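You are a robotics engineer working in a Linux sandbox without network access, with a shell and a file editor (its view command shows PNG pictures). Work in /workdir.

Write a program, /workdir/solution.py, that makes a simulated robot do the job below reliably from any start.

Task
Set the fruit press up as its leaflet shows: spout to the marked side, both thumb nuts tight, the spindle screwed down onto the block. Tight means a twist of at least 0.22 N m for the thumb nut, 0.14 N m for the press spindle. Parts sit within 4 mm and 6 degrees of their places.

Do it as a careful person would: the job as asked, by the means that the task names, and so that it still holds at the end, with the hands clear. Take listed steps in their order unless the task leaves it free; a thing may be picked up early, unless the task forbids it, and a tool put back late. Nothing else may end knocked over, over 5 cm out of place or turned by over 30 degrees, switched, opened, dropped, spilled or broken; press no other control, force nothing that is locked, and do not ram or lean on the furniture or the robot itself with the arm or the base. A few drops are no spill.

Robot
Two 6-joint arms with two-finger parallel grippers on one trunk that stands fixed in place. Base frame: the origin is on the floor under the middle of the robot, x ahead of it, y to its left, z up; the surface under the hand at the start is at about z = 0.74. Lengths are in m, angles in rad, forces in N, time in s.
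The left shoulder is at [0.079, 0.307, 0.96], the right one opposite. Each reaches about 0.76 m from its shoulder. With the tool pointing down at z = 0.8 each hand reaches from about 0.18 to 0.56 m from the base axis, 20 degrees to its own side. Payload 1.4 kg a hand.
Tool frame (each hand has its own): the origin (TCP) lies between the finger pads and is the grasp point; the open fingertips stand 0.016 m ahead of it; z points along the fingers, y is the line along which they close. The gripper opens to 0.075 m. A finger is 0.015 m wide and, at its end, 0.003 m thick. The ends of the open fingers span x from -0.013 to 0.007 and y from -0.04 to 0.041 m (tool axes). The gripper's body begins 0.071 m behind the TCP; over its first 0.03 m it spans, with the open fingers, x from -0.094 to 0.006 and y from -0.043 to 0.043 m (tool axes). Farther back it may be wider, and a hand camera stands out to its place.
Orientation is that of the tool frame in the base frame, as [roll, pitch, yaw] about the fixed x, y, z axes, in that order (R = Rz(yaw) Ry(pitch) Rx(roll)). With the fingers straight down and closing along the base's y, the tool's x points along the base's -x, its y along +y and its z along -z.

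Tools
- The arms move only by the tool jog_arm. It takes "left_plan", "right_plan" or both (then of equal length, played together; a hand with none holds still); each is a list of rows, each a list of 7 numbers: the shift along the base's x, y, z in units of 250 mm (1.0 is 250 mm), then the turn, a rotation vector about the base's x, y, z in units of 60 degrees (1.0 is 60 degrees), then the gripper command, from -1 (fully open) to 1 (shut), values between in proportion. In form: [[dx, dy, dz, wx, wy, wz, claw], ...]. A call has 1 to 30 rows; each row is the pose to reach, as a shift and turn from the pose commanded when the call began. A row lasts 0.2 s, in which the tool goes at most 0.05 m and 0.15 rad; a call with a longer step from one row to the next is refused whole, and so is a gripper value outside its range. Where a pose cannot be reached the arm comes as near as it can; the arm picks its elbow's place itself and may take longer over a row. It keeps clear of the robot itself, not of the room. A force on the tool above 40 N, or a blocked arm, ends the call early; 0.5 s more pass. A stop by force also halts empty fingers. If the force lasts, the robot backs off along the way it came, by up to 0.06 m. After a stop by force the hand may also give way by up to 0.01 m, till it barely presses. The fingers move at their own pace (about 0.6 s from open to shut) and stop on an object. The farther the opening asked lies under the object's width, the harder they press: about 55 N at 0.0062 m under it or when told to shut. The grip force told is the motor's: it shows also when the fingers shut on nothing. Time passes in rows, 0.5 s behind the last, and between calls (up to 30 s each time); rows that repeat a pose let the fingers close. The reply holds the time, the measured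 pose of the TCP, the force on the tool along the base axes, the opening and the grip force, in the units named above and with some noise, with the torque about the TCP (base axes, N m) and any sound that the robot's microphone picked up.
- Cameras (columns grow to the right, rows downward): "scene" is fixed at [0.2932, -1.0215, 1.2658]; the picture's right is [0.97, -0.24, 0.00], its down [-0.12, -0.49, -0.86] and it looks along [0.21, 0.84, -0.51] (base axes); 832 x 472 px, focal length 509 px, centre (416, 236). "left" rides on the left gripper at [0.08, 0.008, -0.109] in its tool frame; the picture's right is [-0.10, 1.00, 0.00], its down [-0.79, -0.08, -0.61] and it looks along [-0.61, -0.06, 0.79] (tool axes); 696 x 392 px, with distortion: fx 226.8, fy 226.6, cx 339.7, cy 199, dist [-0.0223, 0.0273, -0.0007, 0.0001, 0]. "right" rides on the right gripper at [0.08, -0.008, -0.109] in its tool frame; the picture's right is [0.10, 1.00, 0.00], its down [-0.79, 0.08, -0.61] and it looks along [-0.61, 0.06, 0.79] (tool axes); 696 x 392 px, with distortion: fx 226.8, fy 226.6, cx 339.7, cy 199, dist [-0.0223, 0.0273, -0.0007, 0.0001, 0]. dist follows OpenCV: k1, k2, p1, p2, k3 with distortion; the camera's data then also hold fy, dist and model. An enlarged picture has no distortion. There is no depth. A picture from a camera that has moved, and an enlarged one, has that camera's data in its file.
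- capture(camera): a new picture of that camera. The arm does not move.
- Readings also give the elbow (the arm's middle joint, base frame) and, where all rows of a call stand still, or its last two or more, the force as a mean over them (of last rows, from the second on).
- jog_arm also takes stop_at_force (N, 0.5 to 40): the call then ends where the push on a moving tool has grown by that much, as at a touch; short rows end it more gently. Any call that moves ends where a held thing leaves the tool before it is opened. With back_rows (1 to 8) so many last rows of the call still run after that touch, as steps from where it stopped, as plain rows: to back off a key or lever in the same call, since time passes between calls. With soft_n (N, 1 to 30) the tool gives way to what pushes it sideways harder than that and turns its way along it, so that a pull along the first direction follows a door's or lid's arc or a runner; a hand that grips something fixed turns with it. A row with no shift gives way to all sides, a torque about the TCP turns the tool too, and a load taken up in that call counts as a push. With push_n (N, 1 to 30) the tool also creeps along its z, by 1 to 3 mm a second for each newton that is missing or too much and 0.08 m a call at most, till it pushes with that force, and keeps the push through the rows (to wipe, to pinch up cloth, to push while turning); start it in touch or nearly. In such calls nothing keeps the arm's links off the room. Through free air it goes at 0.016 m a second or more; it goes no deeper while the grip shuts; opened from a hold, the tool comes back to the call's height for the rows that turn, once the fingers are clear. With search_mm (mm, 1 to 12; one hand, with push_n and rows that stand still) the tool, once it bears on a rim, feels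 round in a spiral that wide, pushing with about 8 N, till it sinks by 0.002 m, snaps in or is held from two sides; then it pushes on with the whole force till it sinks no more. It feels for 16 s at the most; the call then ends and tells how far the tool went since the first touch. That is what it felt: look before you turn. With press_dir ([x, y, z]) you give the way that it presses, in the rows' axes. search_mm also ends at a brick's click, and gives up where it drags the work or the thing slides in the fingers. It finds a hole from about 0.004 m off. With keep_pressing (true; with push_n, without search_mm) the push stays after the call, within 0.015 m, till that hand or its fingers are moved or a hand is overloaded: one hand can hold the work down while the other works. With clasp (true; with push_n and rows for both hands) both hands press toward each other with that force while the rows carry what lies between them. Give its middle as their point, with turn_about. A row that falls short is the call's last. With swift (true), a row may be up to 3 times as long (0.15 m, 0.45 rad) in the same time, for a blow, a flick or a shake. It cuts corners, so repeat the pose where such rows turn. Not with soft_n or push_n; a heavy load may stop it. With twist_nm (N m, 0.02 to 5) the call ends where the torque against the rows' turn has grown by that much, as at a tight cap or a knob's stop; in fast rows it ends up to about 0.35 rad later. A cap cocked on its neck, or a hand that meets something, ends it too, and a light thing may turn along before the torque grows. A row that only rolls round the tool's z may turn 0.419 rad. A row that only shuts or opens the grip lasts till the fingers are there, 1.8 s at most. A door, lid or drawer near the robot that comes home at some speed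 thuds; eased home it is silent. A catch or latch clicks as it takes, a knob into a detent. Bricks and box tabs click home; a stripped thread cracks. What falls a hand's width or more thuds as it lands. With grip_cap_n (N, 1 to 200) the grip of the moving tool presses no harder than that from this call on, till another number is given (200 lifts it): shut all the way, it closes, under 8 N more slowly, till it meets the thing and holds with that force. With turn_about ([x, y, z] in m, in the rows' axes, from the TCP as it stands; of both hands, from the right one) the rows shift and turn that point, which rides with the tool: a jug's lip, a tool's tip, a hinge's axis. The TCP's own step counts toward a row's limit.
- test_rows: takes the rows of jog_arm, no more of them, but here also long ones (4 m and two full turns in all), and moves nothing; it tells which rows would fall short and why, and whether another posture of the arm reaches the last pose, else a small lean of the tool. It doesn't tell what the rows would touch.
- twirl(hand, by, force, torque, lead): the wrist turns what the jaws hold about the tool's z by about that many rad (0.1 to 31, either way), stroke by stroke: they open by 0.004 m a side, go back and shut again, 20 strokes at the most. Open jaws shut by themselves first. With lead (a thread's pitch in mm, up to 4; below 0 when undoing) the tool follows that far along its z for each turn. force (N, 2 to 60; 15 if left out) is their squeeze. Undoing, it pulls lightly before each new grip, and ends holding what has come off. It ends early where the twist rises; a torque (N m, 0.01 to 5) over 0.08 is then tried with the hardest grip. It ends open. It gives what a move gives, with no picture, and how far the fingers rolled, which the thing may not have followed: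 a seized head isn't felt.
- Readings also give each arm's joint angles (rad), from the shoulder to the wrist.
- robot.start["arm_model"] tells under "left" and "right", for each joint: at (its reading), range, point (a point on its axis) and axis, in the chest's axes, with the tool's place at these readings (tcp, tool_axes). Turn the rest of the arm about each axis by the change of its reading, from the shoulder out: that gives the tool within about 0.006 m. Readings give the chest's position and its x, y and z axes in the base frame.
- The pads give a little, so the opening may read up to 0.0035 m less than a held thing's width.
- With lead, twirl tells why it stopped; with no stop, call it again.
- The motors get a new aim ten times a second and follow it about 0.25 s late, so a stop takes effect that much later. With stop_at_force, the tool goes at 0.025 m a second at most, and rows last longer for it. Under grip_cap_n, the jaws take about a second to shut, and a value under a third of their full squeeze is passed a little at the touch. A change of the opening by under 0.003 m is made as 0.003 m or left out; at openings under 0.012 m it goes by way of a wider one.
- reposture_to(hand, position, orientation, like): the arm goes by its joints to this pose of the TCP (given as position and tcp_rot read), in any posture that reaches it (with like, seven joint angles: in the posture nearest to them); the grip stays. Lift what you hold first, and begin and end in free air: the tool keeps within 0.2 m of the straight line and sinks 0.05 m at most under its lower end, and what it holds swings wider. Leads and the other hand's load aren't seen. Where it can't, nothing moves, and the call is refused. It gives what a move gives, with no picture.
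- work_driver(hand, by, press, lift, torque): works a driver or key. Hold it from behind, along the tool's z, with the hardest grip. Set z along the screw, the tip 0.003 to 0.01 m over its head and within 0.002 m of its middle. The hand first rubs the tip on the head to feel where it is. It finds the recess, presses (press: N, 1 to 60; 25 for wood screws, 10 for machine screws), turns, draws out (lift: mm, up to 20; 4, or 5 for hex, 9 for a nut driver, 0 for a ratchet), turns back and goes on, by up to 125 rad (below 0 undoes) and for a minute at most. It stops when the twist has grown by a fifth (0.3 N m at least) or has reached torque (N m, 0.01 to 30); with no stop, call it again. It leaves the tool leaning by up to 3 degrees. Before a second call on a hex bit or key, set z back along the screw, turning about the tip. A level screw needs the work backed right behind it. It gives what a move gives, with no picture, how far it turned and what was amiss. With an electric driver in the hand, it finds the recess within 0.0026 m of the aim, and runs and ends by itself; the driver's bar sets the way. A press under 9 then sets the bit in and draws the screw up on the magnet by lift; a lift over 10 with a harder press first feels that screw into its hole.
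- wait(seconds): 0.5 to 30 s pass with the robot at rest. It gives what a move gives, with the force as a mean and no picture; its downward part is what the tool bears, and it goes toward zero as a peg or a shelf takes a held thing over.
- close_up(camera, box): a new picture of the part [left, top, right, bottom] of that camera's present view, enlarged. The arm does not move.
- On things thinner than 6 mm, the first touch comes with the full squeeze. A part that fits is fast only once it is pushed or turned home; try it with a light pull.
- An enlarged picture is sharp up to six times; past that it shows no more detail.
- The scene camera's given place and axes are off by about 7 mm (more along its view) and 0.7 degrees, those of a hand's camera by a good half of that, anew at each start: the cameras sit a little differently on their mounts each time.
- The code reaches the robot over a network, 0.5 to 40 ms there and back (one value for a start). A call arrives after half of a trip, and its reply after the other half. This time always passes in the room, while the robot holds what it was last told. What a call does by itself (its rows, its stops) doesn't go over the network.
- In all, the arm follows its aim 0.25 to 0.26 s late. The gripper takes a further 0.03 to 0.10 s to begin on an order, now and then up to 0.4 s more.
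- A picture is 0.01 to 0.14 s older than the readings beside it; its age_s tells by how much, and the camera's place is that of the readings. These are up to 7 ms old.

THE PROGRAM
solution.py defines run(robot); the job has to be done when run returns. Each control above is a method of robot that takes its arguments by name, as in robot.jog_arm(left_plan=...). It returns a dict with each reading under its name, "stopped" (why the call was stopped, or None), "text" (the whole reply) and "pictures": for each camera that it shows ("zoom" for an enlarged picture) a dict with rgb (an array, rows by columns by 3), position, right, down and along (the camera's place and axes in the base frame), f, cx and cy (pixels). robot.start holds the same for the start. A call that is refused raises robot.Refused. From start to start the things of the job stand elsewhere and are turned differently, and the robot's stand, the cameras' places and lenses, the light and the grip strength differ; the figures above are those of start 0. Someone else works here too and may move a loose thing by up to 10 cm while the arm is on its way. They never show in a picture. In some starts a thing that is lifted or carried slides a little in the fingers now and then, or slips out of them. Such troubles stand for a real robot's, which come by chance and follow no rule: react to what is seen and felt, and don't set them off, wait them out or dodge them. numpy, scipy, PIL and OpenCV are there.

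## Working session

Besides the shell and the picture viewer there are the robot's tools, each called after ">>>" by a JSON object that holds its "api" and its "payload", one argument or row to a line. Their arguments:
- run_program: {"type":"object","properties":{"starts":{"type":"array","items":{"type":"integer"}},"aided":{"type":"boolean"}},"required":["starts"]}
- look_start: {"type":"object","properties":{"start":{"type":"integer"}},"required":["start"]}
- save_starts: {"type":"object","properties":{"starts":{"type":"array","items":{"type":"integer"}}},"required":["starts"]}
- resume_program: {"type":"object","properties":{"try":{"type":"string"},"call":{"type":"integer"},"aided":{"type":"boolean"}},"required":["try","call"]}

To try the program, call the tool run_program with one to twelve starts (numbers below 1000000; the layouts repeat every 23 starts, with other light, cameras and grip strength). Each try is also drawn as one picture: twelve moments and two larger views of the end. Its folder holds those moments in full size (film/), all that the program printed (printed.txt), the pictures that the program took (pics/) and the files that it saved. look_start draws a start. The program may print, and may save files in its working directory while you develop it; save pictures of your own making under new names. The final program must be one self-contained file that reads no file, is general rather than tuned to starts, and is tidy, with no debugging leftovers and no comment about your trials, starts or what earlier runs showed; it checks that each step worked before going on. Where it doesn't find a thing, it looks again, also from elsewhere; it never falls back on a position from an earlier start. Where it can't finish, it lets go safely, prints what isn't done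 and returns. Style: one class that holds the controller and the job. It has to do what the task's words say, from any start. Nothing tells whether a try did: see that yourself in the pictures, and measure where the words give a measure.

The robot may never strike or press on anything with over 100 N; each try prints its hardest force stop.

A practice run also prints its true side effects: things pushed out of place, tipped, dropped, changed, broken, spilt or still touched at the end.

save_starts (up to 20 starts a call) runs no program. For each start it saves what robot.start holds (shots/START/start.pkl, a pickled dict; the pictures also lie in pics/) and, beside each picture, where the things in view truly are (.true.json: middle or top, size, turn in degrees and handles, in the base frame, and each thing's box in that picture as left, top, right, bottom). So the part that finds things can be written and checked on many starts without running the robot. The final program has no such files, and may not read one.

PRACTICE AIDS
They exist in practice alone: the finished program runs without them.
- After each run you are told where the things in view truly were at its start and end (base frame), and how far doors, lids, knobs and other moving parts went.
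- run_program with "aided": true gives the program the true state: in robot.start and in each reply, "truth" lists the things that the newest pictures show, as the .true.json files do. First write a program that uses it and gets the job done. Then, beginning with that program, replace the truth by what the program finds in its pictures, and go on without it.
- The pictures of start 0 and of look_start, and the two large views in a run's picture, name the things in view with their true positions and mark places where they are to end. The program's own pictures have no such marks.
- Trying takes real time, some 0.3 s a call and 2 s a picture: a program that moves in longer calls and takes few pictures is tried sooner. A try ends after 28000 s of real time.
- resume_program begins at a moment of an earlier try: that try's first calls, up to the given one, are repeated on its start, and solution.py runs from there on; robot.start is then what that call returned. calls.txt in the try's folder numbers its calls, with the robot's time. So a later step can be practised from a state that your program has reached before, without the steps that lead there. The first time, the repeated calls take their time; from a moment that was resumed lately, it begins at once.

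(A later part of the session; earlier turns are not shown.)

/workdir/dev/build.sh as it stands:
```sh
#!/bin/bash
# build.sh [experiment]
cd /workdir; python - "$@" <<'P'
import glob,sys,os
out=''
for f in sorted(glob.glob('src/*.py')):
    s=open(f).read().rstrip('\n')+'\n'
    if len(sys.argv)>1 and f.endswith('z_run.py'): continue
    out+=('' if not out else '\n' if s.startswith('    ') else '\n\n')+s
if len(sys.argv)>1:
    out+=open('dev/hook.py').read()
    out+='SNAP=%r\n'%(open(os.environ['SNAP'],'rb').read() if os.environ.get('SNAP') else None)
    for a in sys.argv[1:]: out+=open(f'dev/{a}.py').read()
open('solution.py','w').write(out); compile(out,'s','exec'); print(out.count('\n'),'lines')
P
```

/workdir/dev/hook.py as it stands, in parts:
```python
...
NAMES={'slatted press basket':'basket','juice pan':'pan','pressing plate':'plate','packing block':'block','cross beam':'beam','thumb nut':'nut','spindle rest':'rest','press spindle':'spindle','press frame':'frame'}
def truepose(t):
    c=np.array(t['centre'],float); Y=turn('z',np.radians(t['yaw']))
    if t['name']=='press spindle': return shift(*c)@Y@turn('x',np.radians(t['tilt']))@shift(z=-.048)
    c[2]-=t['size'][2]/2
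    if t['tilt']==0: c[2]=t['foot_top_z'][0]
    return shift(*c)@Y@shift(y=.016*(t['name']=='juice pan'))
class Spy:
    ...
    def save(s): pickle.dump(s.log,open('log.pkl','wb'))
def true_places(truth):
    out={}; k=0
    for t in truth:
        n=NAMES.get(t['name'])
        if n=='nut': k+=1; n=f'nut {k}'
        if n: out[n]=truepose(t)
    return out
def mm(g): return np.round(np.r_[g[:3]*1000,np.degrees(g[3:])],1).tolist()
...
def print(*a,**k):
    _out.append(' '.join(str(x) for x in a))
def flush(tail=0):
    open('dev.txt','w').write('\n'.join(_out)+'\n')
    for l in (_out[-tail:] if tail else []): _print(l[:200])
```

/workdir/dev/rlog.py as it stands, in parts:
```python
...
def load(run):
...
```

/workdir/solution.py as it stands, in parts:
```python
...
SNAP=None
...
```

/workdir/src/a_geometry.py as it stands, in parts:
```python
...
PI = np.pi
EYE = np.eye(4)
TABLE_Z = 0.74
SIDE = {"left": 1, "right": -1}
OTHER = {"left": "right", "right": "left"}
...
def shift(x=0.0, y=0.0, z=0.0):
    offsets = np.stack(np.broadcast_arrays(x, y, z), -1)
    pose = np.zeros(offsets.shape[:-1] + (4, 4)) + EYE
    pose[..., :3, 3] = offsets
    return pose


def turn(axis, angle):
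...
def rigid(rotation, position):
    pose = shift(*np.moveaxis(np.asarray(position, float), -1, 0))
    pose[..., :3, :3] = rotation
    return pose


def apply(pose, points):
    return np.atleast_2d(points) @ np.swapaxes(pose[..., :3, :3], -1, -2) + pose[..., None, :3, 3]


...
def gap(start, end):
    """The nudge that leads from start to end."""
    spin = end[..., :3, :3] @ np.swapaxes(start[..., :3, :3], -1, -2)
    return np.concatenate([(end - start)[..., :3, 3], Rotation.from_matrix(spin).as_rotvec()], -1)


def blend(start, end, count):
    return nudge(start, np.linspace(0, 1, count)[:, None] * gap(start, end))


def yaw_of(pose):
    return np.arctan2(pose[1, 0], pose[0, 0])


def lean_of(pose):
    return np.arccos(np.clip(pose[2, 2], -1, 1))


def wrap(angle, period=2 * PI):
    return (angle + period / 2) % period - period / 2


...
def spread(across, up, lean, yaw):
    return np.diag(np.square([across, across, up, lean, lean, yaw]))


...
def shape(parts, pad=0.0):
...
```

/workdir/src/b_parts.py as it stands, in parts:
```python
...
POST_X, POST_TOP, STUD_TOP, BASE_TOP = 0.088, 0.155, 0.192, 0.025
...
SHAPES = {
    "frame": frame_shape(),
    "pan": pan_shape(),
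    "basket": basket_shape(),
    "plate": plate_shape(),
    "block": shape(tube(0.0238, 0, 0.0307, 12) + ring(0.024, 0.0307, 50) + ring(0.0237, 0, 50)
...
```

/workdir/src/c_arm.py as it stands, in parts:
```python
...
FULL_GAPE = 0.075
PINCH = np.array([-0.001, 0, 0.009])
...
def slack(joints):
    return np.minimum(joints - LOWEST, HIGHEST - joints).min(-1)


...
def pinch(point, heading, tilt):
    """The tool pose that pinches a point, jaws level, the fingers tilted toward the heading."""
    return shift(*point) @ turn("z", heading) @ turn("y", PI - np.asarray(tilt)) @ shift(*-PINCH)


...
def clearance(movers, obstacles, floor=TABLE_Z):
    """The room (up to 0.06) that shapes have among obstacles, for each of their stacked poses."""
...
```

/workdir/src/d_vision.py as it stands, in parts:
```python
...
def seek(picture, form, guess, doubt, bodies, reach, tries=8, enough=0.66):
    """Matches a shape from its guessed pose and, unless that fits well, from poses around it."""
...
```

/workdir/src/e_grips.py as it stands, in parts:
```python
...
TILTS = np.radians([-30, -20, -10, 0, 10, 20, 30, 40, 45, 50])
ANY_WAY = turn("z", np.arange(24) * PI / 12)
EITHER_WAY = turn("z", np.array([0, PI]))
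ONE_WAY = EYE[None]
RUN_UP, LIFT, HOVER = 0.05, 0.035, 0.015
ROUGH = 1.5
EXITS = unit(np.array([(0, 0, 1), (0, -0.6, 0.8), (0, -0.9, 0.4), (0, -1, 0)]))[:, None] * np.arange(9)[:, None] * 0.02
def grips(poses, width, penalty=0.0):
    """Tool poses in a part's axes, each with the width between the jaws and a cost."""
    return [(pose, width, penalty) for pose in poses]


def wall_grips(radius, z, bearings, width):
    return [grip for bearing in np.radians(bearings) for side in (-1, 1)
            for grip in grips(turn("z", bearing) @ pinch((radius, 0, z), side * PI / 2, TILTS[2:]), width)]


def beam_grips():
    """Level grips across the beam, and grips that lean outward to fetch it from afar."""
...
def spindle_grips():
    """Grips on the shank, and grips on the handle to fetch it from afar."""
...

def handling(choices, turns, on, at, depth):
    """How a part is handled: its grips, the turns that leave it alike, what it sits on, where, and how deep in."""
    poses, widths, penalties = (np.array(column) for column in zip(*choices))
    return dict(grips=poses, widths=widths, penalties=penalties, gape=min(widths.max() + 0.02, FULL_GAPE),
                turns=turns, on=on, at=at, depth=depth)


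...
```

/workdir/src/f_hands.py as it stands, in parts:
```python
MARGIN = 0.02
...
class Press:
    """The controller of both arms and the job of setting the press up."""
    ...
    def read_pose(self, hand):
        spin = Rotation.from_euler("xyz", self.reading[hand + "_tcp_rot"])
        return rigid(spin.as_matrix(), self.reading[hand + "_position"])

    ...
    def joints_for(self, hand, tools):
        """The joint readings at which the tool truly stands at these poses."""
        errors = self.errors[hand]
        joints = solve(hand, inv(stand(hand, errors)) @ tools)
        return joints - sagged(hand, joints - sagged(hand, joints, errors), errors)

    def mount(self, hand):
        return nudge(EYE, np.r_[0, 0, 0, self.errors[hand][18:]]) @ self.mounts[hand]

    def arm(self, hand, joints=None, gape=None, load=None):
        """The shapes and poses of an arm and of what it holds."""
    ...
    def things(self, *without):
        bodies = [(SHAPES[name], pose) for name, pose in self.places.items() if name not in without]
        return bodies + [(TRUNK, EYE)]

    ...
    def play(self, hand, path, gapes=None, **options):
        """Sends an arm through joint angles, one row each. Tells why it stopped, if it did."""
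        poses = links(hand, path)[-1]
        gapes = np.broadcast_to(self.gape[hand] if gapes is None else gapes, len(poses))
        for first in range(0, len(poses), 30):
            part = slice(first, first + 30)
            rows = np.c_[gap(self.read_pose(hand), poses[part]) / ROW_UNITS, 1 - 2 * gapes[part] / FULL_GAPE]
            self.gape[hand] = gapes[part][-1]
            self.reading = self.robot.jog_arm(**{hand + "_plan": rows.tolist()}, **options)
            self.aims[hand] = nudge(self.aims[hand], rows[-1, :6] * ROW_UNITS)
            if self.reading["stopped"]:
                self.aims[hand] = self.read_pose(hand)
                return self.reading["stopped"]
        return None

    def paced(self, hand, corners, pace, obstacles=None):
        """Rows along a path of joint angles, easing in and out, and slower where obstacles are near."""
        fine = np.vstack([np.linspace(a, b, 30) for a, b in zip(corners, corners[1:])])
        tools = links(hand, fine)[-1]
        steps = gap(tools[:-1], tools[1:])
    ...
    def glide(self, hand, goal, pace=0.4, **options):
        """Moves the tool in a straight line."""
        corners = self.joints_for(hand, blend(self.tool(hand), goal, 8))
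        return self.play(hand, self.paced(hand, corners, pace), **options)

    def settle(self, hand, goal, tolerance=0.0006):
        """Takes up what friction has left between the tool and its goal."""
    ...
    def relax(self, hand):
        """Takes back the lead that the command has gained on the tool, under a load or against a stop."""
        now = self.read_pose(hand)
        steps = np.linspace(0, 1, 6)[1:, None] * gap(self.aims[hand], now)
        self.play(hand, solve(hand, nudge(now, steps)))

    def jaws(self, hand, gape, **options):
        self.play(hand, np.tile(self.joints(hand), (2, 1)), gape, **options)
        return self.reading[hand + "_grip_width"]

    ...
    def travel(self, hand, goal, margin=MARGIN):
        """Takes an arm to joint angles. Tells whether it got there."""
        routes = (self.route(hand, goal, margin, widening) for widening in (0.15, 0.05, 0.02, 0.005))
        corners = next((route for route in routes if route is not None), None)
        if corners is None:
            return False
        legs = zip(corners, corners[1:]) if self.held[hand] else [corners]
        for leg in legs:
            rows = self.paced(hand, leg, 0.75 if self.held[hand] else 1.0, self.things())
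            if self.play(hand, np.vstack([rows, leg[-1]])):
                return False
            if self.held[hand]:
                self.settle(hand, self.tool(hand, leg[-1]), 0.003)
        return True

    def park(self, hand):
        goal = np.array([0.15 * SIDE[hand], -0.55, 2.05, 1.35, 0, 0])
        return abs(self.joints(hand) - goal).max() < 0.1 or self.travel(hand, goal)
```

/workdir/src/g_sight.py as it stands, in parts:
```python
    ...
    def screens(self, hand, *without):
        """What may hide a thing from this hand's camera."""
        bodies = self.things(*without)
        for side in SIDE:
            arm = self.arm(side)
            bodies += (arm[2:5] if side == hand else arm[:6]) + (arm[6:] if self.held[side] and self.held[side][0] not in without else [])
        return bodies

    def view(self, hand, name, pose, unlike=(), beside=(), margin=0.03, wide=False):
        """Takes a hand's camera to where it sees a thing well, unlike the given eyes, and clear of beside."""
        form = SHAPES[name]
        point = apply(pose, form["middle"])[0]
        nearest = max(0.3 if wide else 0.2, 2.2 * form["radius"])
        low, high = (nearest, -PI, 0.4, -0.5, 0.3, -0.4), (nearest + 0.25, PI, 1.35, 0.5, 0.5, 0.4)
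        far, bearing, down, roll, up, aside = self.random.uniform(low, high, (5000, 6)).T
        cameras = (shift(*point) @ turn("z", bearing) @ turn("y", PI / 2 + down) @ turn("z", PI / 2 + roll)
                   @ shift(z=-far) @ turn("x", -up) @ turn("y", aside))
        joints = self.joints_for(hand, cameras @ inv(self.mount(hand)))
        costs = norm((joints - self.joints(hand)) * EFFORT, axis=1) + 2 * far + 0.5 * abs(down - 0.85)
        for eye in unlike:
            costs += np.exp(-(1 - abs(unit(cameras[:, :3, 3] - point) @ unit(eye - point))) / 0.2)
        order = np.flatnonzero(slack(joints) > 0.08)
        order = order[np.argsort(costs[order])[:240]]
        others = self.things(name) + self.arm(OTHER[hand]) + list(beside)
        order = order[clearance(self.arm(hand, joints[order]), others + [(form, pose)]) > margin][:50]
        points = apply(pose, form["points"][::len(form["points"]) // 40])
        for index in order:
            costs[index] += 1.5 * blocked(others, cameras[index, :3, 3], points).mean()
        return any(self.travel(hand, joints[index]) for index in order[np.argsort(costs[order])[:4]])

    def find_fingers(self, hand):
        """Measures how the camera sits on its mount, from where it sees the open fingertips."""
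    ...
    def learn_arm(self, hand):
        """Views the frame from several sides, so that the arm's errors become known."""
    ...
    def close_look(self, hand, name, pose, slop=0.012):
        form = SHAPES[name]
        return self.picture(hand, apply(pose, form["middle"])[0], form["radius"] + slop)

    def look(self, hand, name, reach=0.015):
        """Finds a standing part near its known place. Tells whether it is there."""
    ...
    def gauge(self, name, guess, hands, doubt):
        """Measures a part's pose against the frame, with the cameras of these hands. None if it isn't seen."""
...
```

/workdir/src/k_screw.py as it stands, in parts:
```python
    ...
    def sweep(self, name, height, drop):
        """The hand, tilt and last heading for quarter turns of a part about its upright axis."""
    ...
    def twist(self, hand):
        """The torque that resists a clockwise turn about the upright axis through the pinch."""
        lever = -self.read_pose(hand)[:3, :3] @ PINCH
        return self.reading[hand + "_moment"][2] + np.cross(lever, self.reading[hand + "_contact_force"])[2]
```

View /workdir/start0/pics/000_scene.png

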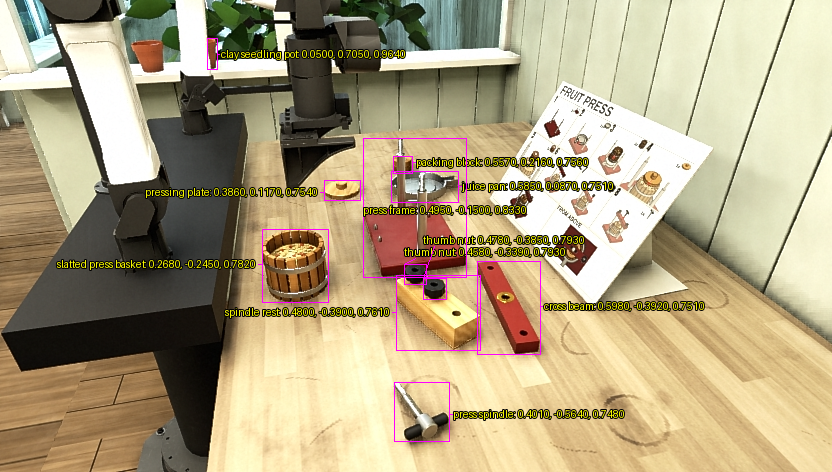

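```bash
cd /workdir; python - <<'P'
import json
T=json.load(open('dev/truth.json'))
print(type(T), list(T)[:3] if isinstance(T,dict) else len(T))
t=T['0'] if isinstance(T,dict) else T[0]
for x in (t if isinstance(t,list) else t.values()): print(x)
P
cat dev/t11.py; tail -5 runs/013_start2/dev.txt | cut -c1-300; ls runs/013_start2; grep -n "" runs/011_start2/dev.txt | grep -E "miss nut|seated|miss beam" | cut -c1-200
```

```text
<class 'dict'> ['0', '1', '2']
{'name': 'juice pan', 'centre': [0.585, 0.087, 0.751], 'size': [0.132, 0.164, 0.022], 'yaw': 95.0, 'tilt': 0, 'foot_top_z': [0.74, 0.762], 'box': [458, 229, 528, 279]}
{'name': 'slatted press basket', 'centre': [0.268, -0.245, 0.782], 'size': [0.105, 0.102, 0.085], 'yaw': 64.0, 'tilt': 0, 'foot_top_z': [0.74, 0.825], 'box': [319, 50, 415, 156]}
{'name': 'pressing plate', 'centre': [0.386, 0.117, 0.754], 'size': [0.084, 0.082, 0.028], 'yaw': 71.0, 'tilt': 0, 'foot_top_z': [0.74, 0.768], 'box': [529, 161, 591, 205]}
{'name': 'packing block', 'centre': [0.557, 0.216, 0.756], 'size': [0.048, 0.047, 0.032], 'yaw': -173.0, 'tilt': 0, 'foot_top_z': [0.74, 0.772], 'box': [535, 241, 574, 268]}
{'name': 'cross beam', 'centre': [0.598, -0.392, 0.751], 'size': [0.216, 0.036, 0.022], 'yaw': 86.0, 'tilt': 0, 'foot_top_z': [0.74, 0.762], 'box': [271, 244, 324, 266]}
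{'name': 'thumb nut', 'centre': [0.458, -0.339, 0.793], 'size': [0.034, 0.034, 0.022], 'yaw': -67.0, 'tilt': 0, 'foot_top_z': [0.782, 0.804], 'box': [281, 210, 303, 232]}
{'name': 'thumb nut', 'centre': [0.478, -0.385, 0.793], 'size': [0.034, 0.034, 0.022], 'yaw': -67.0, 'tilt': 0, 'foot_top_z': [0.782, 0.804]}
{'name': 'press spindle', 'centre': [0.401, -0.564, 0.748], 'size': [0.058, 0.021, 0.096], 'yaw': 15.0, 'tilt': 85, 'foot_top_z': [0.734, 0.763], 'box': [114, 154, 185, 188]}
{'name': 'spindle rest', 'centre': [0.48, -0.39, 0.761], 'size': [0.15, 0.05, 0.042], 'yaw': -67.0, 'tilt': 0, 'foot_top_z': [0.74, 0.782], 'box': [220, 187, 312, 232]}
{'name': 'press frame', 'centre': [0.495, -0.15, 0.833], 'size': [0.224, 0.16, 0.187], 'yaw': -90.0, 'tilt': 0, 'foot_top_z': [0.74, 0.927], 'box': [335, 185, 468, 313]}
{'name': 'clay seedling pot', 'centre': [0.05, 0.705, 0.964], 'size': [0.084, 0.084, 0.078], 'yaw': 0.0, 'tilt': 0, 'foot_top_z': [0.925, 1.003]}
from lib import *
import types
T=json.load(open('truth.json'))
only=os.environ.get('ONLY','').split(',')
for st in map(int,sys.argv[1:]):
    start=pickle.load(open(f'../shots/{st}/start.pkl','rb')); P=Press(types.SimpleNamespace(start=start)); P.errors={h:USUAL_ERRORS for h in SIDE}
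    P.places=true_places(T[str(st)]); P.places.setdefault('frame',shift(.495,-.25,.74)@turn('z',-PI/2)); out=[]; t=time.time(); cost=[]
    for y in np.arange(.21,.4,.01):
        Lf=P.places['frame']@shift(.05,y,0)
        if clearance([(SHAPES[n],p) for n,p in P.places.items()],[(SHAPES['leaflet'],Lf)],0)>.015: break
    P.places['leaflet']=Lf; out.append(f'y{y:.2f}')
    P.note=lambda w,n,b: cost.append(b[0])
    for n in PARTS:
        if n not in P.places or (only[0] and n not in only): P.places[n]=P.seat_of(n); continue
        o=n+':'
        for k in range(4):
            try: h,g,a,b,final=P.plan(n)
            except RuntimeError as e: o+='FAIL'; P.places[n]=P.seat_of(n); break
            G=PARTS[n]['grips'][g]; tl=lambda M:np.degrees(np.arccos(-M[2,2]))*np.sign(-M[2,0]+1e-6)
            o+=f'{h[0]}{cost[-1]:.1f}/{tl(a@G):.0f}'+(f'/{apply(G,PINCH)[0,0]*1000:.0f}' if n=='beam' else f'>{tl(b@G):.0f}' if n=='spindle' else '')+' '; P.places[n]=b
            if final: break
        out.append(o)
    print(st,' '.join(out),round(time.time()-t),flush=True)
    raise RuntimeError("insert")
RuntimeError: insert

SNAP 115 error
real 103 sim 120.9 calls 115 in calls 96
calls.txt
dev.txt
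film
film.png
log.pkl
pics
printed.txt
snap115.pkl
solution.py
45:[140 155s] seated pan ([1.2, -0.4, 0.7, -0.0, 0.2, 0.2], 'vs true [0.2, 0.6, -0.3, -0.0, 0.2, 0.2]', 'z', np.float64(0.0257))
98:[235 231s] seated basket ([-0.3, 0.9, 0.6, 0.2, 0.1, -0.3], 'vs true [-0.1, -0.5, 0.2, 0.2, 0.1, 4.7]', 'z', np.float64(0.0302))
135:[295 287s] seated plate ([0.5, -0.3, -0.2, 0.0, -0.2, 0.3], 'vs true [0.5, 0.0, 0.1, 0.0, -0.2, -0.7]', 'z', np.float64(0.0921))
186:[384 352s] seated block ([0.9, 0.2, 0.5, 0.1, -0.4, -0.1], 'vs true [0.4, 0.2, 0.6, 0.1, -0.4, -1.1]', 'z', np.float64(0.1046))
197:[410 388s] miss beam [0.2, -1.4, -9.0, 0.1, -0.3, -0.4] F [-3.3, -1.6, -5.2] vs true [0.8, -0.6, 1.0, -0.1, 0.3, 0.4]
202:[419 392s] miss beam [0.4, -0.7, 1.7, 0.2, -0.2, -0.1] F [5.5, 2.4, -2.4] vs true [0.6, -0.3, 0.3, -0.2, 0.2, 0.1]
207:[428 396s] miss beam [0.2, -1.0, 0.2, -0.1, 0.1, 0.1] F [2.8, 0.5, -3.9] vs true [0.8, -1.0, -0.2, 0.1, -0.1, -0.1]
212:[437 400s] miss beam [0.9, -0.4, 0.4, 0.1, -0.3, 0.0] F [-3.1, -1.0, -5.1] vs true [1.1, -0.6, 0.6, -0.1, 0.3, -0.0]
217:[446 405s] miss beam [1.1, -0.1, 2.0, 0.2, 0.0, -0.1] F [1.0, 0.1, -4.4] vs true [0.9, -0.9, 0.0, -0.2, -0.0, 0.1]
222:[455 409s] miss beam [-0.2, 0.2, -3.0, -0.2, 0.4, 0.2] F [0.8, 0.3, -3.0] vs true [1.2, -0.2, -0.0, 0.2, -0.4, -0.2]
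223:[461 414s] miss beam [-0.5, 0.8, -38.2, 0.2, 0.1, 0.1] F [2.8, 1.5, -3.7] vs true [0.5, 0.2, 1.2, -0.2, -0.1, -0.1]
224:[462 415s] miss beam [0.3, 0.0, -34.4, 0.2, 0.0, -0.0] F [4.8, 1.5, -3.2] vs true [-0.3, 1.0, 1.4, -0.2, -0.0, 0.0]
225:[463 416s] miss beam [0.5, 0.5, -29.9, 0.2, -0.1, 0.1] F [-0.6, -0.6, -4.5] vs true [0.5, 0.5, 0.9, -0.2, 0.1, -0.1]
226:[464 417s] miss beam [-0.8, 0.2, -27.6, 0.0, 0.2, 0.0] F [3.0, 1.2, -3.1] vs true [0.8, 0.8, 0.6, -0.0, -0.2, -0.0]
227:[465 419s] miss beam [0.5, -0.5, -16.3, 0.2, 0.1, -0.0] F [0.5, 0.6, -3.9] vs true [-0.5, 1.5, 0.3, -0.2, -0.1, 0.0]
228:[466 420s] miss beam [0.2, 0.6, -10.0, -0.1, 0.1, 0.0] F [1.7, 0.9, -2.5] vs true [0.8, 0.4, 1.0, 0.1, -0.1, -0.0]
229:[467 421s] miss beam [0.0, -0.6, -4.2, -0.1, 0.4, -0.0] F [6.7, 1.4, -3.2] vs true [-0.0, 0.6, 0.2, 0.1, -0.4, 0.0]
230:[468 423s] miss beam [-0.5, 0.4, -0.7, -0.2, 0.2, 0.1] F [2.2, 0.6, -1.8] vs true [1.5, -0.4, -0.3, 0.2, -0.2, -0.1]
235:[472 423s] miss beam [0.8, 0.5, -1.3, -0.2, -0.2, 0.0] F [2.2, 0.6, -1.8] vs true [0.2, -0.5, 0.3, 0.2, 0.2, -0.0]
240:[479 428s] seated beam ([-0.7, -0.2, 3.4, 0.4, -0.0, -0.1], 'vs true [0.3, 0.8, 2.4, 0.4, -0.0, -0.1]', 'z', np.float64(0.1584))
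251:[502 460s] miss nut 1 [-3.5, -0.1, -13.9, -0.5, 0.7, 0.9] F [-0.4, -0.1, -0.6] vs true [-0.5, 1.1, -0.1, 0.5, -0.7, 1.1]
256:[511 465s] miss nut 1 [0.1, -0.6, 2.0, -0.0, -0.1, 0.6] F [0.6, 1.0, 0.5] vs true [-0.1, 0.6, 0.0, 0.0, 0.1, 0.4]
261:[520 469s] miss nut 1 [-0.6, 0.9, -2.2, -0.1, 0.5, 0.1] F [0.2, -0.1, 0.8] vs true [0.6, 1.1, 0.2, 0.1, -0.5, -0.1]
266:[529 473s] miss nut 1 [1.2, 0.7, 0.7, -0.0, 0.2, 0.5] F [-6.0, 1.9, -1.4] vs true [0.8, 1.3, 0.3, 0.0, -0.2, 0.5]
271:[538 477s] miss nut 1 [-0.7, 0.6, -0.3, 0.1, 0.0, -0.3] F [2.7, -1.7, -0.7] vs true [-0.3, 1.4, 0.3, -0.1, -0.0, 0.3]
276:[547 481s] miss nut 1 [0.8, 1.0, 0.1, -0.1, 0.1, 0.3] F [1.4, 0.3, 0.8] vs true [0.2, 1.0, -0.1, 0.1, -0.1, -0.3]
277:[553 486s] miss nut 1 [-1.0, 1.2, -10.2, 0.1, 0.5, 0.1] F [4.8, -1.8, 0.2] vs true [1.0, 0.8, 0.2, -0.1, -0.5, -0.1]
278:[554 487s] miss nut 1 [0.9, -0.5, -4.4, 0.0, -0.1, -0.0] F [-4.0, 1.1, -0.8] vs true [0.1, 0.5, -0.6, -0.0, 0.1, 0.0]
279:[555 488s] miss nut 1 [-0.4, -1.1, -2.1, 0.2, -0.2, 0.0] F [-0.2, -0.7, 0.2] vs true [0.4, 1.1, 0.1, -0.2, 0.2, 1.0]
280:[556 489s] miss nut 1 [-0.2, 0.2, -2.1, 0.5, 0.3, -0.3] F [-0.4, 1.5, 3.9] vs true [0.2, -0.2, 0.1, -0.5, -0.3, 1.3]
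285:[560 489s] miss nut 1 [0.5, -1.4, -2.2, -0.3, 0.1, 0.1] F [-0.4, 1.5, 3.9] vs true [-0.5, 1.4, 0.2, 0.3, -0.1, 0.9]
290:[567 494s] seated nut 1 ([-0.2, -0.3, 2.3, -0.0, -0.6, -0.6], 'vs true [-0.2, -0.3, 0.3, -0.0, -0.6, -0.6]', 'z', np.float64(0.1863))
```

```bash
cd /workdir; cat > src/i_move.py <<'E'
    # Planning the moves of parts.

    def stance_costs(self, hand, part, poses, rise):
        """What it costs to stand at each grip of a part in each pose, to back off and to rise from there."""
        tools = poses[:, None] @ part["grips"]
        stages = np.array([tools, tools @ shift(z=-RUN_UP / 2), tools @ shift(z=-RUN_UP), shift(z=rise) @ tools])
        joints = self.joints_for(hand, stages)
        free = slack(joints).min(0)
        costs = np.where((free > 0.03 * part["spare"]) & (abs(tools[..., 2, 1]) < 0.4), 0.15 / (abs(free) + 0.05), np.inf)
        index = np.nonzero(np.isfinite(costs))
        if len(index[0]):
            bodies = self.arm(hand, joints[(slice(None), *index)], part["gape"])[:6]
            rooms = clearance(bodies, self.things(part["name"]), TABLE_Z - 0.003)
            room = np.minimum(rooms.min(0), rooms[2] - 0.006)
            costs[index] += np.where(room > 0.0025 * part["spare"], 0.005 / (abs(room) + 1e-9), np.inf)
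            costs[index] += 0.3 * (1 + tools[index][:, 2, 2])
        return costs + part["penalties"] / 2

    def seat_costs(self, hand, part, seats):
        """The stance costs at a seat, for grips that also leave a straight way between it and free air."""
        costs = self.stance_costs(hand, part, seats, part["depth"] + HOVER)
        costs[:, part["penalties"] >= ROUGH] = np.inf
        index = np.nonzero(np.isfinite(costs))
        if len(index[0]):
            offsets = EXITS @ self.places["frame"][:3, :3].T + [0, 0, part["depth"] + HOVER]
            poses = rigid(np.eye(3), offsets)[:, :, None] @ seats[index[0]]
            joints = self.joints_for(hand, poses @ part["grips"][index[1]])
            bodies = self.arm(hand, joints, part["gape"])[:6] + [(SHAPES[part["name"]], poses)]
            rooms = np.where(slack(joints) > 0.03 * part["spare"], clearance(bodies, self.things(part["name"])), 0)
            room = np.where(rooms > MARGIN, np.minimum.accumulate(rooms, axis=1), 0).max((0, 1))
            costs[index] += np.where(room > 0.006 * part["spare"], 0.004 / (abs(room) + 1e-9), np.inf)
        return costs

    def seat_of(self, name):
        """Where a part belongs: on the frame's axes, drawn halfway to the middle of the part that it sits on."""
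        part, frame = PARTS[name], self.places["frame"]
        below = (inv(frame) @ self.places[part["on"]])[:2, 3]
        return frame @ shift(*(below if name == "spindle" else below / 2)) @ part["at"]

    def free_spots(self, name, count):
        """Poses in which a part could be put down on the table for a new grip."""
        x, y, spin = self.random.uniform((-0.42, -0.24, -PI), (0.42, 0.12, PI), (20 * count, 3)).T
        spots = self.places["frame"] @ shift(x, y) @ turn("z", spin) @ lying(name)
        above = np.array([spots, shift(z=0.08) @ spots])
        return spots[clearance([(SHAPES[name], above)], self.things(name), 0).min(0) > 0.03][:count]

    def plan(self, name):
        """The next move of a part: hand, tool pose for the grip, the part's pose then, and whether that is its seat."""
        part, holder = PARTS[name], self.holder(name)
        seats = self.seat_of(name) @ part["seatings"]
        if holder:
            hold = dict(part, grips=inv(self.held[holder][1])[None], penalties=np.zeros(1), spare=0.2)
            starts, takes = self.tool(holder)[None] @ self.held[holder][1], {holder: np.zeros((1, 1))}
        else:
            hold, starts = part, self.places[name] @ part["turns"]
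            takes = {hand: self.stance_costs(hand, part, starts, LIFT) for hand in SIDE}
        ends = self.seat_of(name) @ FINE_WAYS if holder and len(seats) > 2 else seats
        cost, hand, grip, first, last = cheapest(takes, {hand: self.seat_costs(hand, hold, ends) for hand in takes})
        best = (cost, hand, starts[first] @ hold["grips"][grip], ends[last], True)
        if cost > 4.5 + 3 * bool(holder):
            puts = {hand: self.seat_costs(hand, part, seats) for hand in SIDE}
            for number, spot in enumerate(self.free_spots(name, 300)):
                if number > 50 and best[0] < 50:
                    break
                ways = spot @ part["turns"]
                drops = {hand: self.stance_costs(hand, hold, ways, LIFT) for hand in takes}
                cost, hand, grip, first, last = cheapest(takes, drops)
                if cost < best[0]:
                    again = {hand: self.stance_costs(hand, part, ways, LIFT) for hand in SIDE} if holder else drops
                    cost += min(cheapest(again, puts)[0], 100) + 0.5
                if cost < best[0]:
                    best = (cost, hand, starts[first] @ hold["grips"][grip], ways[last], False)
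        if np.isinf(best[0]):
            raise RuntimeError(f"no hand can reach the {name}")
        self.note("plan", name, best)
        return best[1:]

    # Moving parts.

    def holder(self, name):
        return next((hand for hand, load in self.held.items() if load and load[0] == name), None)

    def take(self, hand, name, goal):
        """Grips a part at a tool pose, following the part if it stands a little off, and lifts it."""
        part = PARTS[name]
        self.park(OTHER[hand])
        self.gape[hand] = part["gape"]
        if not self.travel(hand, self.joints_for(hand, goal @ shift(z=-RUN_UP))):
            raise InterruptedError(f"no way to the {name}")
        for back in (0.025, 0):
            before = self.places[name]
            if not self.look(hand, name):
                raise InterruptedError(f"the {name} is not where it was")
            spin = 0 if len(part["turns"]) > 2 else gap(before, self.places[name])[5]
            goal = shift(*self.places[name][:3, 3]) @ turn("z", spin) @ shift(*-before[:3, 3]) @ goal
            self.glide(hand, goal @ shift(z=-back), 0.3)
        self.settle(hand, goal)
        width = self.jaws(hand, 0, grip_cap_n=200)
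        self.note("took", hand, name, width)
        self.held[hand] = (name, inv(self.tool(hand)) @ self.places.pop(name))
        self.aims[hand] = self.read_pose(hand)
        self.glide(hand, shift(z=LIFT) @ goal, 0.25)
        self.settle(hand, shift(z=LIFT) @ goal, 0.003)
        self.check_hold(hand)

    def check_hold(self, hand):
        """Looks how a part lies in the fingers. Tells whether it was made out there."""
        name, pose = self.held[hand]
        guess = self.tool(hand) @ pose
        for slop in (1, 3):
            seen, _, score = seek(self.close_look(hand, name, guess), SHAPES[name], guess,
                                  slop ** 2 * spread(0.002, 0.002, 0.04, 0.04), self.screens(hand, name), 0.008 * slop, 4 * slop)
            self.note("hold", hand, name, guess, seen, score)
            if score > 0.5:
                self.held[hand] = (name, inv(self.tool(hand)) @ seen)
                return True
        return False

    def tool_for(self, hand, pose):
        """The tool pose that brings the held part to a pose."""
        return pose @ inv(self.held[hand][1])

    def let_go(self, hand):
        name, pose = self.held[hand]
        self.relax(hand)
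        tool = self.tool(hand)
        self.places[name], self.held[hand] = tool @ pose, None
        self.jaws(hand, PARTS[name]["gape"])
        self.glide(hand, tool @ shift(z=-RUN_UP), 0.3)

    def put_down(self, hand, spot):
        name = self.held[hand][0]
        if not self.travel(hand, self.joints_for(hand, self.tool_for(hand, shift(z=LIFT) @ spot))):
            raise InterruptedError(f"no way to put the {name} down")
        self.check_hold(hand)
        self.glide(hand, self.tool_for(hand, shift(z=0.01) @ spot), 0.2)
        self.glide(hand, self.tool_for(hand, shift(z=-0.003) @ spot), 0.15)
        self.let_go(hand)
        self.places[name] = spot
        if not self.look(hand, name):
            raise InterruptedError(f"the {name} is not where it was put")

    def measure_load(self, hand, hands):
        name, pose = self.held[hand]
        seen = self.gauge(name, self.tool(hand) @ pose, hands, spread(0.003, 0.003, 0.04, 0.04))
        if seen is None:
            raise InterruptedError(f"the {name} can't be made out in the hand")
        self.held[hand] = (name, inv(self.tool(hand)) @ seen)
        return seen

    def lower(self, hand, seat, start):
        """Lowers the held part from a height into its seat, wiggling where it catches. Tells how high it stays."""
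        def height():
            return (inv(seat) @ self.tool(hand) @ self.held[hand][1])[2, 3]

        def lead():
            return self.read_pose(hand)[2, 3] - self.aims[hand][2, 3]

        free, wiggles = lead(), [(0.0012 + 0.0002 * step, 2.4 * step) for step in range(10)]
        for level in np.r_[start - 0.003, start - 0.006, np.arange(start - 0.009, 0, -0.007), -0.003, -0.003]:
            self.glide(hand, self.tool_for(hand, shift(z=level) @ seat), 0.15)
            while height() > max(level, 0) + 0.0035 and lead() > free + 0.008:
                self.note("caught", height(), lead() - free)
                if not wiggles:
                    return height()
                radius, bearing = wiggles.pop(0)
                aside = shift(radius * np.cos(bearing), radius * np.sin(bearing), height() - 0.001)
                self.settle(hand, self.tool_for(hand, seat @ aside), 0.0012)
            self.note("miss", self.held[hand][0], gap(self.tool(hand) @ self.held[hand][1], seat))
        return height()

    def insert(self, hand, seat):
        """Lines the held part up over its seat and lowers it in."""
        name, watcher = self.held[hand][0], OTHER[hand]
        depth = PARTS[name]["depth"]
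        above = self.joints_for(hand, self.tool_for(hand, shift(z=depth + HOVER) @ seat))
        path = self.arm(hand, above)[:6] + self.arm(hand, self.joints_for(hand, self.tool_for(hand, seat)))[:6]
        eye = (self.tool(hand, above) @ self.mount(hand))[:3, 3]
        if not self.travel(hand, above):
            raise InterruptedError(f"no way to the seat of the {name}")
        self.check_hold(hand)
        brink = shift(z=depth + 0.004) @ seat
        hands = [hand, watcher] if self.view(watcher, name, brink, [eye], path, with_frame=True) else [hand]
        for _ in range(4):
            miss = gap(self.measure_load(hand, hands), brink)
            self.note("miss", name, miss)
            if norm(miss[:2]) < 0.0012 and abs(miss[2]) < 0.004 and norm(miss[3:5]) < 0.02:
                break
            self.settle(hand, self.tool_for(hand, brink), 0.0004)
        if self.lower(hand, seat, depth + 0.004) > 0.0035:
            self.settle(hand, self.tool_for(hand, shift(z=depth + HOVER) @ seat), 0.002)
            raise InterruptedError(f"the {name} doesn't go in")
        self.let_go(hand)
        seen = self.gauge(name, self.places[name], hands, spread(0.003, 0.003, 0.03, 0.04))
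        self.note("seated", name, seen, seat)
        if seen is None:
            raise InterruptedError(f"the {name} is not in its seat")
        self.places[name] = seen

    def seated(self, name):
        if name not in self.places:
            return False
        pose = inv(self.seat_of(name)) @ self.places[name]
        askew = abs(wrap(yaw_of(pose), 2 * PI / len(PARTS[name]["seatings"]))) if len(PARTS[name]["seatings"]) < 3 else 0
        return norm(pose[:2, 3]) < 0.0035 and pose[2, 3] < 0.005 and max(lean_of(pose), askew) < 0.075

    def recover(self, name):
        """Gets the hands free after a mishap and finds the part again, unless it is still held."""
        hand = self.holder(name)
        if hand and self.reading[hand + "_grip_width"] < PARTS[name]["widths"].min() / 3:
            self.held[hand] = None
        elif hand and not self.check_hold(hand):
            self.note("unsure hold")
        if not self.holder(name):
            for hand in SIDE:
                self.jaws(hand, max(self.gape[hand], PARTS[name]["gape"]))
            self.find(name)

    def fetch(self, name):
        """Brings a part to its seat, by way of the table where the first grip doesn't suit."""
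        for _ in range(14):
            try:
                if self.seated(name):
                    return
                hand, tool, end, final = self.plan(name)
                if not self.held[hand]:
                    self.take(hand, name, tool)
                elif final:
                    self.insert(hand, end)
                else:
                    self.put_down(hand, end)
            except InterruptedError as mishap:
                print(f"Trying again: {mishap}")
                self.recover(name)
        raise RuntimeError(f"the {name} didn't get to its place")
E
python - <<'P'
import re
def sub(f,a,b):
    s=open(f).read(); assert a in s,(f,a); open(f,'w').write(s.replace(a,b))
f='/workdir/src/e_grips.py'
s=open(f).read()
i=s.index('def handling')
s=s[:i]+'''def handling(name, choices, turns, on, at, depth):
    """How a part is handled: its grips, the turns that leave it alike, what it sits on, where, and how deep in."""
    poses, widths, penalties = (np.array(column) for column in zip(*choices))
    return dict(name=name, grips=poses, widths=widths, penalties=penalties, gape=min(widths.max() + 0.02, FULL_GAPE),
                turns=turns, seatings=ANY_WAY if name == "spindle" else turns, on=on, at=at, depth=depth, spare=1.0)


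def lying(name):
    """The pose in which a part rests on the table, around the origin."""
    return shift(z=0.008) @ turn("x", np.radians(85)) @ shift(z=-0.048) if name == "spindle" else EYE


def cheapest(takes, puts):
    """Cost, hand, grip, first pose and last pose of the cheapest move, from the costs (by hand) at both its ends."""
    options = []
    for hand in takes:
        totals = takes[hand].min(0) + puts[hand].min(0)
        grip = np.argmin(totals)
        options.append((totals[grip], hand, grip, np.argmin(takes[hand][:, grip]), np.argmin(puts[hand][:, grip])))
    return min(options)


NUT_GRIPS = grips(pinch((0, 0, 0.0155), 0, TILTS), 0.033)
PARTS = {part["name"]: part for part in (
    handling("pan", wall_grips(0.0645, 0.0145, range(-60, 241, 15), 0.003), ONE_WAY, "frame", shift(z=0.026), 0.011),
    handling("basket", wall_grips(0.0476, 0.076, [0], 0.007), ANY_WAY, "pan", shift(z=0.03), 0.018),
    handling("plate", grips(pinch((0, 0, 0.0235), 0, TILTS), 0.025), ANY_WAY, "basket", shift(z=0.092), 0.023),
    handling("block", grips(pinch((0, 0, 0.02), 0, TILTS), 0.048), ANY_WAY, "plate", shift(z=0.104), 0.016),
    handling("beam", beam_grips(), EITHER_WAY, "frame", shift(z=0.156), 0.036),
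    handling("nut 1", NUT_GRIPS, ANY_WAY, "frame", shift(-POST_X, 0, 0.186), 0.006),
    handling("nut 2", NUT_GRIPS, ANY_WAY, "frame", shift(POST_X, 0, 0.186), 0.006),
    handling("spindle", spindle_grips(), EITHER_WAY, "beam", shift(z=0.148), 0.03),
)}
'''
s=s.replace('EITHER_WAY = turn','FINE_WAYS = turn("z", np.arange(96) * PI / 48)\nEITHER_WAY = turn',1)
open(f,'w').write(s)
sub('/workdir/src/f_hands.py','''                self.aims[hand] = self.read_pose(hand)
                return self.reading["stopped"]
        return None
''','''                self.aims[hand] = self.read_pose(hand)
                if "left the tool" in self.reading["stopped"]:
                    self.held[hand] = None
                elif "twist_nm" in options:
                    return True
                raise InterruptedError(self.reading["stopped"])
        return False
''')
sub('/workdir/src/f_hands.py','Tells why it stopped, if it did.','Tells whether it ended at the twist asked for.')
sub('/workdir/src/f_hands.py','''            if self.play(hand, np.vstack([rows, leg[-1]])):
                return False
''','''            self.play(hand, np.vstack([rows, leg[-1]]))
''')
sub('/workdir/src/g_sight.py','''margin=0.03, wide=False):''','''margin=0.03, with_frame=False):''')
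sub('/workdir/src/g_sight.py','''        point = apply(pose, form["middle"])[0]
        nearest = max(0.3 if wide else 0.2, 2.2 * form["radius"])
''','''        point = apply(pose, form["middle"])[0]
        nearest = max(0.2, 2.2 * form["radius"])
        if with_frame:
            point, nearest = (point + 2 * apply(self.places["frame"], (0, 0, 0.09))[0]) / 3, 0.3
''')
P
cat > dev/devp.py <<'E'
class Dev(Press):
    def __init__(s,robot):
        s.spy=Spy(robot); d=pickle.loads(SNAP) if SNAP else {}
        if d: s.spy.start=dict(robot.start); s.spy.start['pictures']=d['lenses']; s.spy.n=d.pop('n')
        Press.__init__(s,s.spy); s.t0=time.time(); s.__dict__.update(d)
        s.spy.extra=lambda: dict(places=dict(s.places),errors=dict(s.errors),mounts=dict(s.mounts),reading={k:v for k,v in s.reading.items() if k not in('pictures','text','arm_model')},held=dict(s.held))
    def true(s,name,near):
        c=[truepose(t) for t in s.spy.truth if NAMES.get(t['name'])==name.split()[0]]
        return min(c,key=lambda P:norm(P[:3,3]-near[:3,3])) if c else None
    def vs(s,name,pose):
        T=s.true(name,pose); F=s.true('frame',EYE)
        if F is not None: s.F=F
        if T is None or not hasattr(s,'F'): return ''
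        return 'vs true '+str(mm(gap(T,s.F@inv(s.places['frame'])@pose)))
    def note(s,what,*a):
        head=f'[{s.spy.n} {s.spy.t:.0f}s] {what}'
        if what in('look','bearing','gauge','hold'):
            h,n,g,p,sc=a; s.spy.log[-1].update(tag=what,fit=(n,g,p,sc)); print(head,h,n,round(sc,2),mm(gap(g,p)),s.vs(n,p) if what in('gauge','look') else '')
        elif what=='plan':
            n,b=a; T=b[2]; print(head,n,b[1],'cost',round(b[0],2),'final' if b[4] else f'stage {b[3][:2,3]}','tilt',round(np.degrees(np.arccos(-T[2,2]))),'heading',round(np.degrees(np.arctan2(T[1,1],T[0,1]))-90),'at',apply(inv(s.places[n])@T,PINCH)[0] if n in s.places else '')
        elif what=='miss': h=[h for h in SIDE if s.held[h]][0]; print(head,a[0],mm(a[1]),'F',s.reading[h+'_contact_force'],s.vs(a[0],s.tool(h)@s.held[h][1]))
        elif what=='seated': print(head,a[0],None if a[1] is None else (mm(gap(a[2],a[1])),s.vs(a[0],a[1]),'z',round(float(a[1][2,3]-.74),4)))
        else: print(head,*[round(float(x),4) if isinstance(x,float) else x for x in a])
    def seeded(s):
        s.places=true_places(s.spy.truth); F=s.F=s.places['frame']
        for y in np.arange(.21,.4,.01):
            Lf=F@shift(.05,y,0)
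            if clearance([(SHAPES[n],p) for n,p in s.places.items()],[(SHAPES['leaflet'],Lf)],0)>.015: break
        s.places['leaflet']=Lf
        for h in SIDE:
            s.travel(h,np.array([0,-.5,1.7,1.5,0,0])); print('fingers',s.find_fingers(h)); s.park(h)
        for h in SIDE: s.learn_arm(h)
        print('frame',mm(gap(F,s.places['frame']))); D=s.places['frame']@inv(F)
        s.places={k:v if k=='frame' else D@v for k,v in s.places.items()}
    KEEP=('places','sights','held','gape','errors','mounts','first_joints','aims','F','random')
    def snap(s,label=''):
        d={k:getattr(s,k) for k in s.KEEP if hasattr(s,k)}; d['lenses']={h:{k:(v if k!='rgb' else np.zeros(v.shape[:2]+(0,))) for k,v in p.items()} for h,p in s.lenses.items()}
        d['n']=s.spy.n; pickle.dump(d,open(f'snap{s.spy.n}.pkl','wb')); print('SNAP',s.spy.n,label); flush()
    def done(s,tail=0):
        print('real',round(time.time()-s.t0),'sim',s.spy.t,'calls',s.spy.n,'in calls',round(sum(l['real'] for l in s.spy.log))); s.spy.save(); flush(tail)
E
cat > dev/tfind.py <<'E'
def tfind(s,name):
    s.places.pop(name,None)
    for h in SIDE: s.park(h)
    for cam in ('scene','left','right'):
        s.spy.capture(camera=cam)
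        c=[truepose(t) for t in s.spy.truth if NAMES.get(t['name'])==name.split()[0]]
        c=[s.places['frame']@inv(s.F)@T for T in c]
        c=[T for T in c if all(norm(T[:3,3]-P[:3,3])>.015 for k,P in s.places.items() if k[:3]==name[:3])]
        if c: s.places[name]=c[0]; print('found',name,c[0][:3,3],np.degrees(lean_of(c[0]))); return
    raise RuntimeError('lost '+name)
Dev.find=tfind
E
cat > dev/e7.py <<'E'
def tr(p,name):
    t=[t for t in p.spy.truth if NAMES.get(t['name'])==name.split()[0]]
    t=min(t,key=lambda t:norm(np.array(t['centre'])-p.places[name][:3,3])) if t else None
    return t and (t['centre'],t['yaw'],t['tilt'])
def nuttest(p,name,caps):
        hand,tilt,last=p.sweep(name,.0155,.008); p.park(OTHER[hand]); p.gape[hand]=PARTS[name]['gape']
        H=last+np.array([0,PI/4,PI/2]); C=[]
        at=lambda c,hd: pinch(c+[0,0,.0155],hd,tilt)
        assert p.travel(hand,p.joints_for(hand,at(p.places[name][:3,3],H[0])@shift(z=-.03)))
        for hd in H:
            p.play(hand,p.paced(hand,p.joints_for(hand,blend(p.tool(hand),at(p.places[name][:3,3],hd)@shift(z=-.015),8)),.6))
            assert p.look(hand,name,.006); C.append(p.places[name][:3,3].copy())
        C=np.array(C); dz=0; print('R C',(C-C.mean(0))*1000)
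        def arc(a,b,z0,z1):
            hs=np.linspace(a,b,13); return np.array([at(np.array([np.interp(x,H,C[:,i]) for i in range(3)])+[0,0,z],x) for x,z in zip(hs,np.linspace(z0,z1,13))])
        p.glide(hand,arc(H[2],H[0],0,0)[0],.3)
        for k in range(26):
            A=arc(H[2],H[0],dz,dz-.002); p.settle(hand,A[0],.0015); w=p.jaws(hand,0,grip_cap_n=caps[0]); t0=p.twist(hand); G=p.reading[hand+'_grasp_force']; p.aims[hand]=p.read_pose(hand); assert w>.02
            st=p.play(hand,p.paced(hand,p.joints_for(hand,A),.8),twist_nm=.3); t1=p.twist(hand); F=p.reading[hand+'_contact_force']; m=mm(gap(p.tool(hand),A[-1]))
            if st: break
            p.relax(hand); p.jaws(hand,PARTS[name]['gape']); p.play(hand,p.paced(hand,p.joints_for(hand,arc(H[0],H[2],dz,dz)),1))
            p.places[name][:3,3]=C[2]+[0,0,dz]; p.look(hand,name,.004); dz=p.places[name][2,3]-C[2,2]
            print('R',k,round(p.spy.t),'w',w,G,'tw',round(t0,2),round(t1,2),F,m,'dz',round(dz*1000,1),tr(p,name))
        print('R stop',st,k,w,t0,t1,F,m,tr(p,name))
        for cap in caps:
            p.relax(hand); p.jaws(hand,PARTS[name]['gape']); now=H[0]-m[5]*PI/180; p.play(hand,p.paced(hand,p.joints_for(hand,arc(now,H[2],dz,dz)),1))
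            p.settle(hand,arc(H[2],H[0],dz,dz)[0],.0015); w=p.jaws(hand,0,grip_cap_n=cap); p.aims[hand]=p.read_pose(hand); o=[]; T0=p.tool(hand)
            for j in range(14):
                p.play(hand,p.joints_for(hand,np.array([shift(*C[2])@turn('z',-.06)@shift(*-C[2])@p.tool(hand)]*3))); p.spy.capture(camera=hand)
                o.append((round(np.degrees(gap(p.tool(hand),T0)[5])),round(float(p.twist(hand)),2),p.reading[hand+'_grip_width'],tr(p,name)[1]))
            print('R cap',cap,w,p.reading[hand+'_grasp_force'],o,tr(p,name),tr(p,'frame')); m=mm(gap(p.tool(hand),A[-1]))
        p.relax(hand); p.jaws(hand,PARTS[name]['gape'],grip_cap_n=200); p.glide(hand,p.tool(hand)@shift(z=-.05))
def run(robot):
    p=Dev(robot)
    try:
        p.seeded(); p.fetch('beam'); p.fetch('nut 1'); print('R',tr(p,'beam'),tr(p,'nut 1'))
        nuttest(p,'nut 1',(12,25,200))
    except Exception: print(traceback.format_exc()); p.snap('error')
    finally: p.done()
E
dev/build.sh devp tfind e7
```

```text
1370 lines
```

>>> {"api": "run_program", "payload": {
  "starts": [0,1],
  "aided": true
}}

```text
start 0: the program ran to its end; ended at 591 s after 406 calls; force stops 1, the hardest at 45 N; side effects: none; picture: runs/014_start0/film.png
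truly, at the start (base frame, m): juice pan middle [0.585, 0.087, 0.751], turned 95.0 degrees; slatted press basket middle [0.268, -0.245, 0.782], turned 64.0 degrees; pressing plate middle [0.386, 0.117, 0.754], turned 71.0 degrees; packing block middle [0.557, 0.216, 0.756], turned -173.0 degrees; cross beam middle [0.598, -0.392, 0.751], turned 86.0 degrees; thumb nut middle [0.458, -0.339, 0.793], turned -67.0 degrees; thumb nut middle [0.478, -0.385, 0.793], turned -67.0 degrees; press spindle middle [0.401, -0.564, 0.748], turned 15.0 degrees; spindle rest middle [0.48, -0.39, 0.761], turned -67.0 degrees; press frame middle [0.495, -0.15, 0.833], turned -90.0 degrees; clay seedling pot middle [0.05, 0.705, 0.964], turned 0.0 degrees
truly, at the end (base frame, m): juice pan middle [0.585, 0.087, 0.751], turned 95.0 degrees; slatted press basket middle [0.268, -0.245, 0.782], turned 64.0 degrees; pressing plate middle [0.386, 0.117, 0.754], turned 71.0 degrees; packing block middle [0.557, 0.216, 0.756], turned -173.0 degrees; cross beam middle [0.496, -0.151, 0.907], turned 90.0 degrees; thumb nut middle [0.495, -0.062, 0.929], turned 78.0 degrees; thumb nut middle [0.478, -0.385, 0.793], turned -67.0 degrees; press spindle middle [0.401, -0.564, 0.748], turned 15.0 degrees; press frame middle [0.495, -0.15, 0.833], turned -90.0 degrees; spindle rest middle [0.48, -0.39, 0.761], turned -67.0 degrees; press leaflet middle [0.823, -0.215, 0.873], turned -87.0 degrees; clay seedling pot middle [0.05, 0.705, 0.964], turned 0.0 degrees

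start 1: the program ran to its end; ended at 577 s after 384 calls; force stops 0; side effects: none; picture: runs/014_start1/film.png
truly, at the start (base frame, m): juice pan middle [0.594, 0.182, 0.751], turned -115.0 degrees; slatted press basket middle [0.315, -0.275, 0.782], turned -157.0 degrees; pressing plate middle [0.391, 0.279, 0.754], turned -104.0 degrees; packing block middle [0.257, 0.062, 0.756], turned 93.0 degrees; cross beam middle [0.659, -0.235, 0.751], turned -84.0 degrees; thumb nut middle [0.331, -0.389, 0.793], turned -74.0 degrees; thumb nut middle [0.345, -0.437, 0.793], turned -74.0 degrees; press spindle middle [0.467, -0.442, 0.748], turned 36.0 degrees; press frame middle [0.495, -0.1, 0.833], turned -90.0 degrees; spindle rest middle [0.346, -0.442, 0.761], turned -74.0 degrees
truly, at the end (base frame, m): juice pan middle [0.594, 0.182, 0.751], turned -115.0 degrees; slatted press basket middle [0.315, -0.275, 0.782], turned -157.0 degrees; pressing plate middle [0.391, 0.279, 0.754], turned -104.0 degrees; packing block middle [0.257, 0.062, 0.756], turned 93.0 degrees; cross beam middle [0.495, -0.1, 0.907], turned -90.0 degrees; thumb nut middle [0.495, -0.012, 0.929], turned 113.0 degrees; thumb nut middle [0.345, -0.437, 0.793], turned -74.0 degrees; press spindle middle [0.467, -0.442, 0.748], turned 36.0 degrees; press frame middle [0.495, -0.1, 0.833], turned -90.0 degrees; press leaflet middle [0.806, -0.216, 0.873], turned -90.0 degrees
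```

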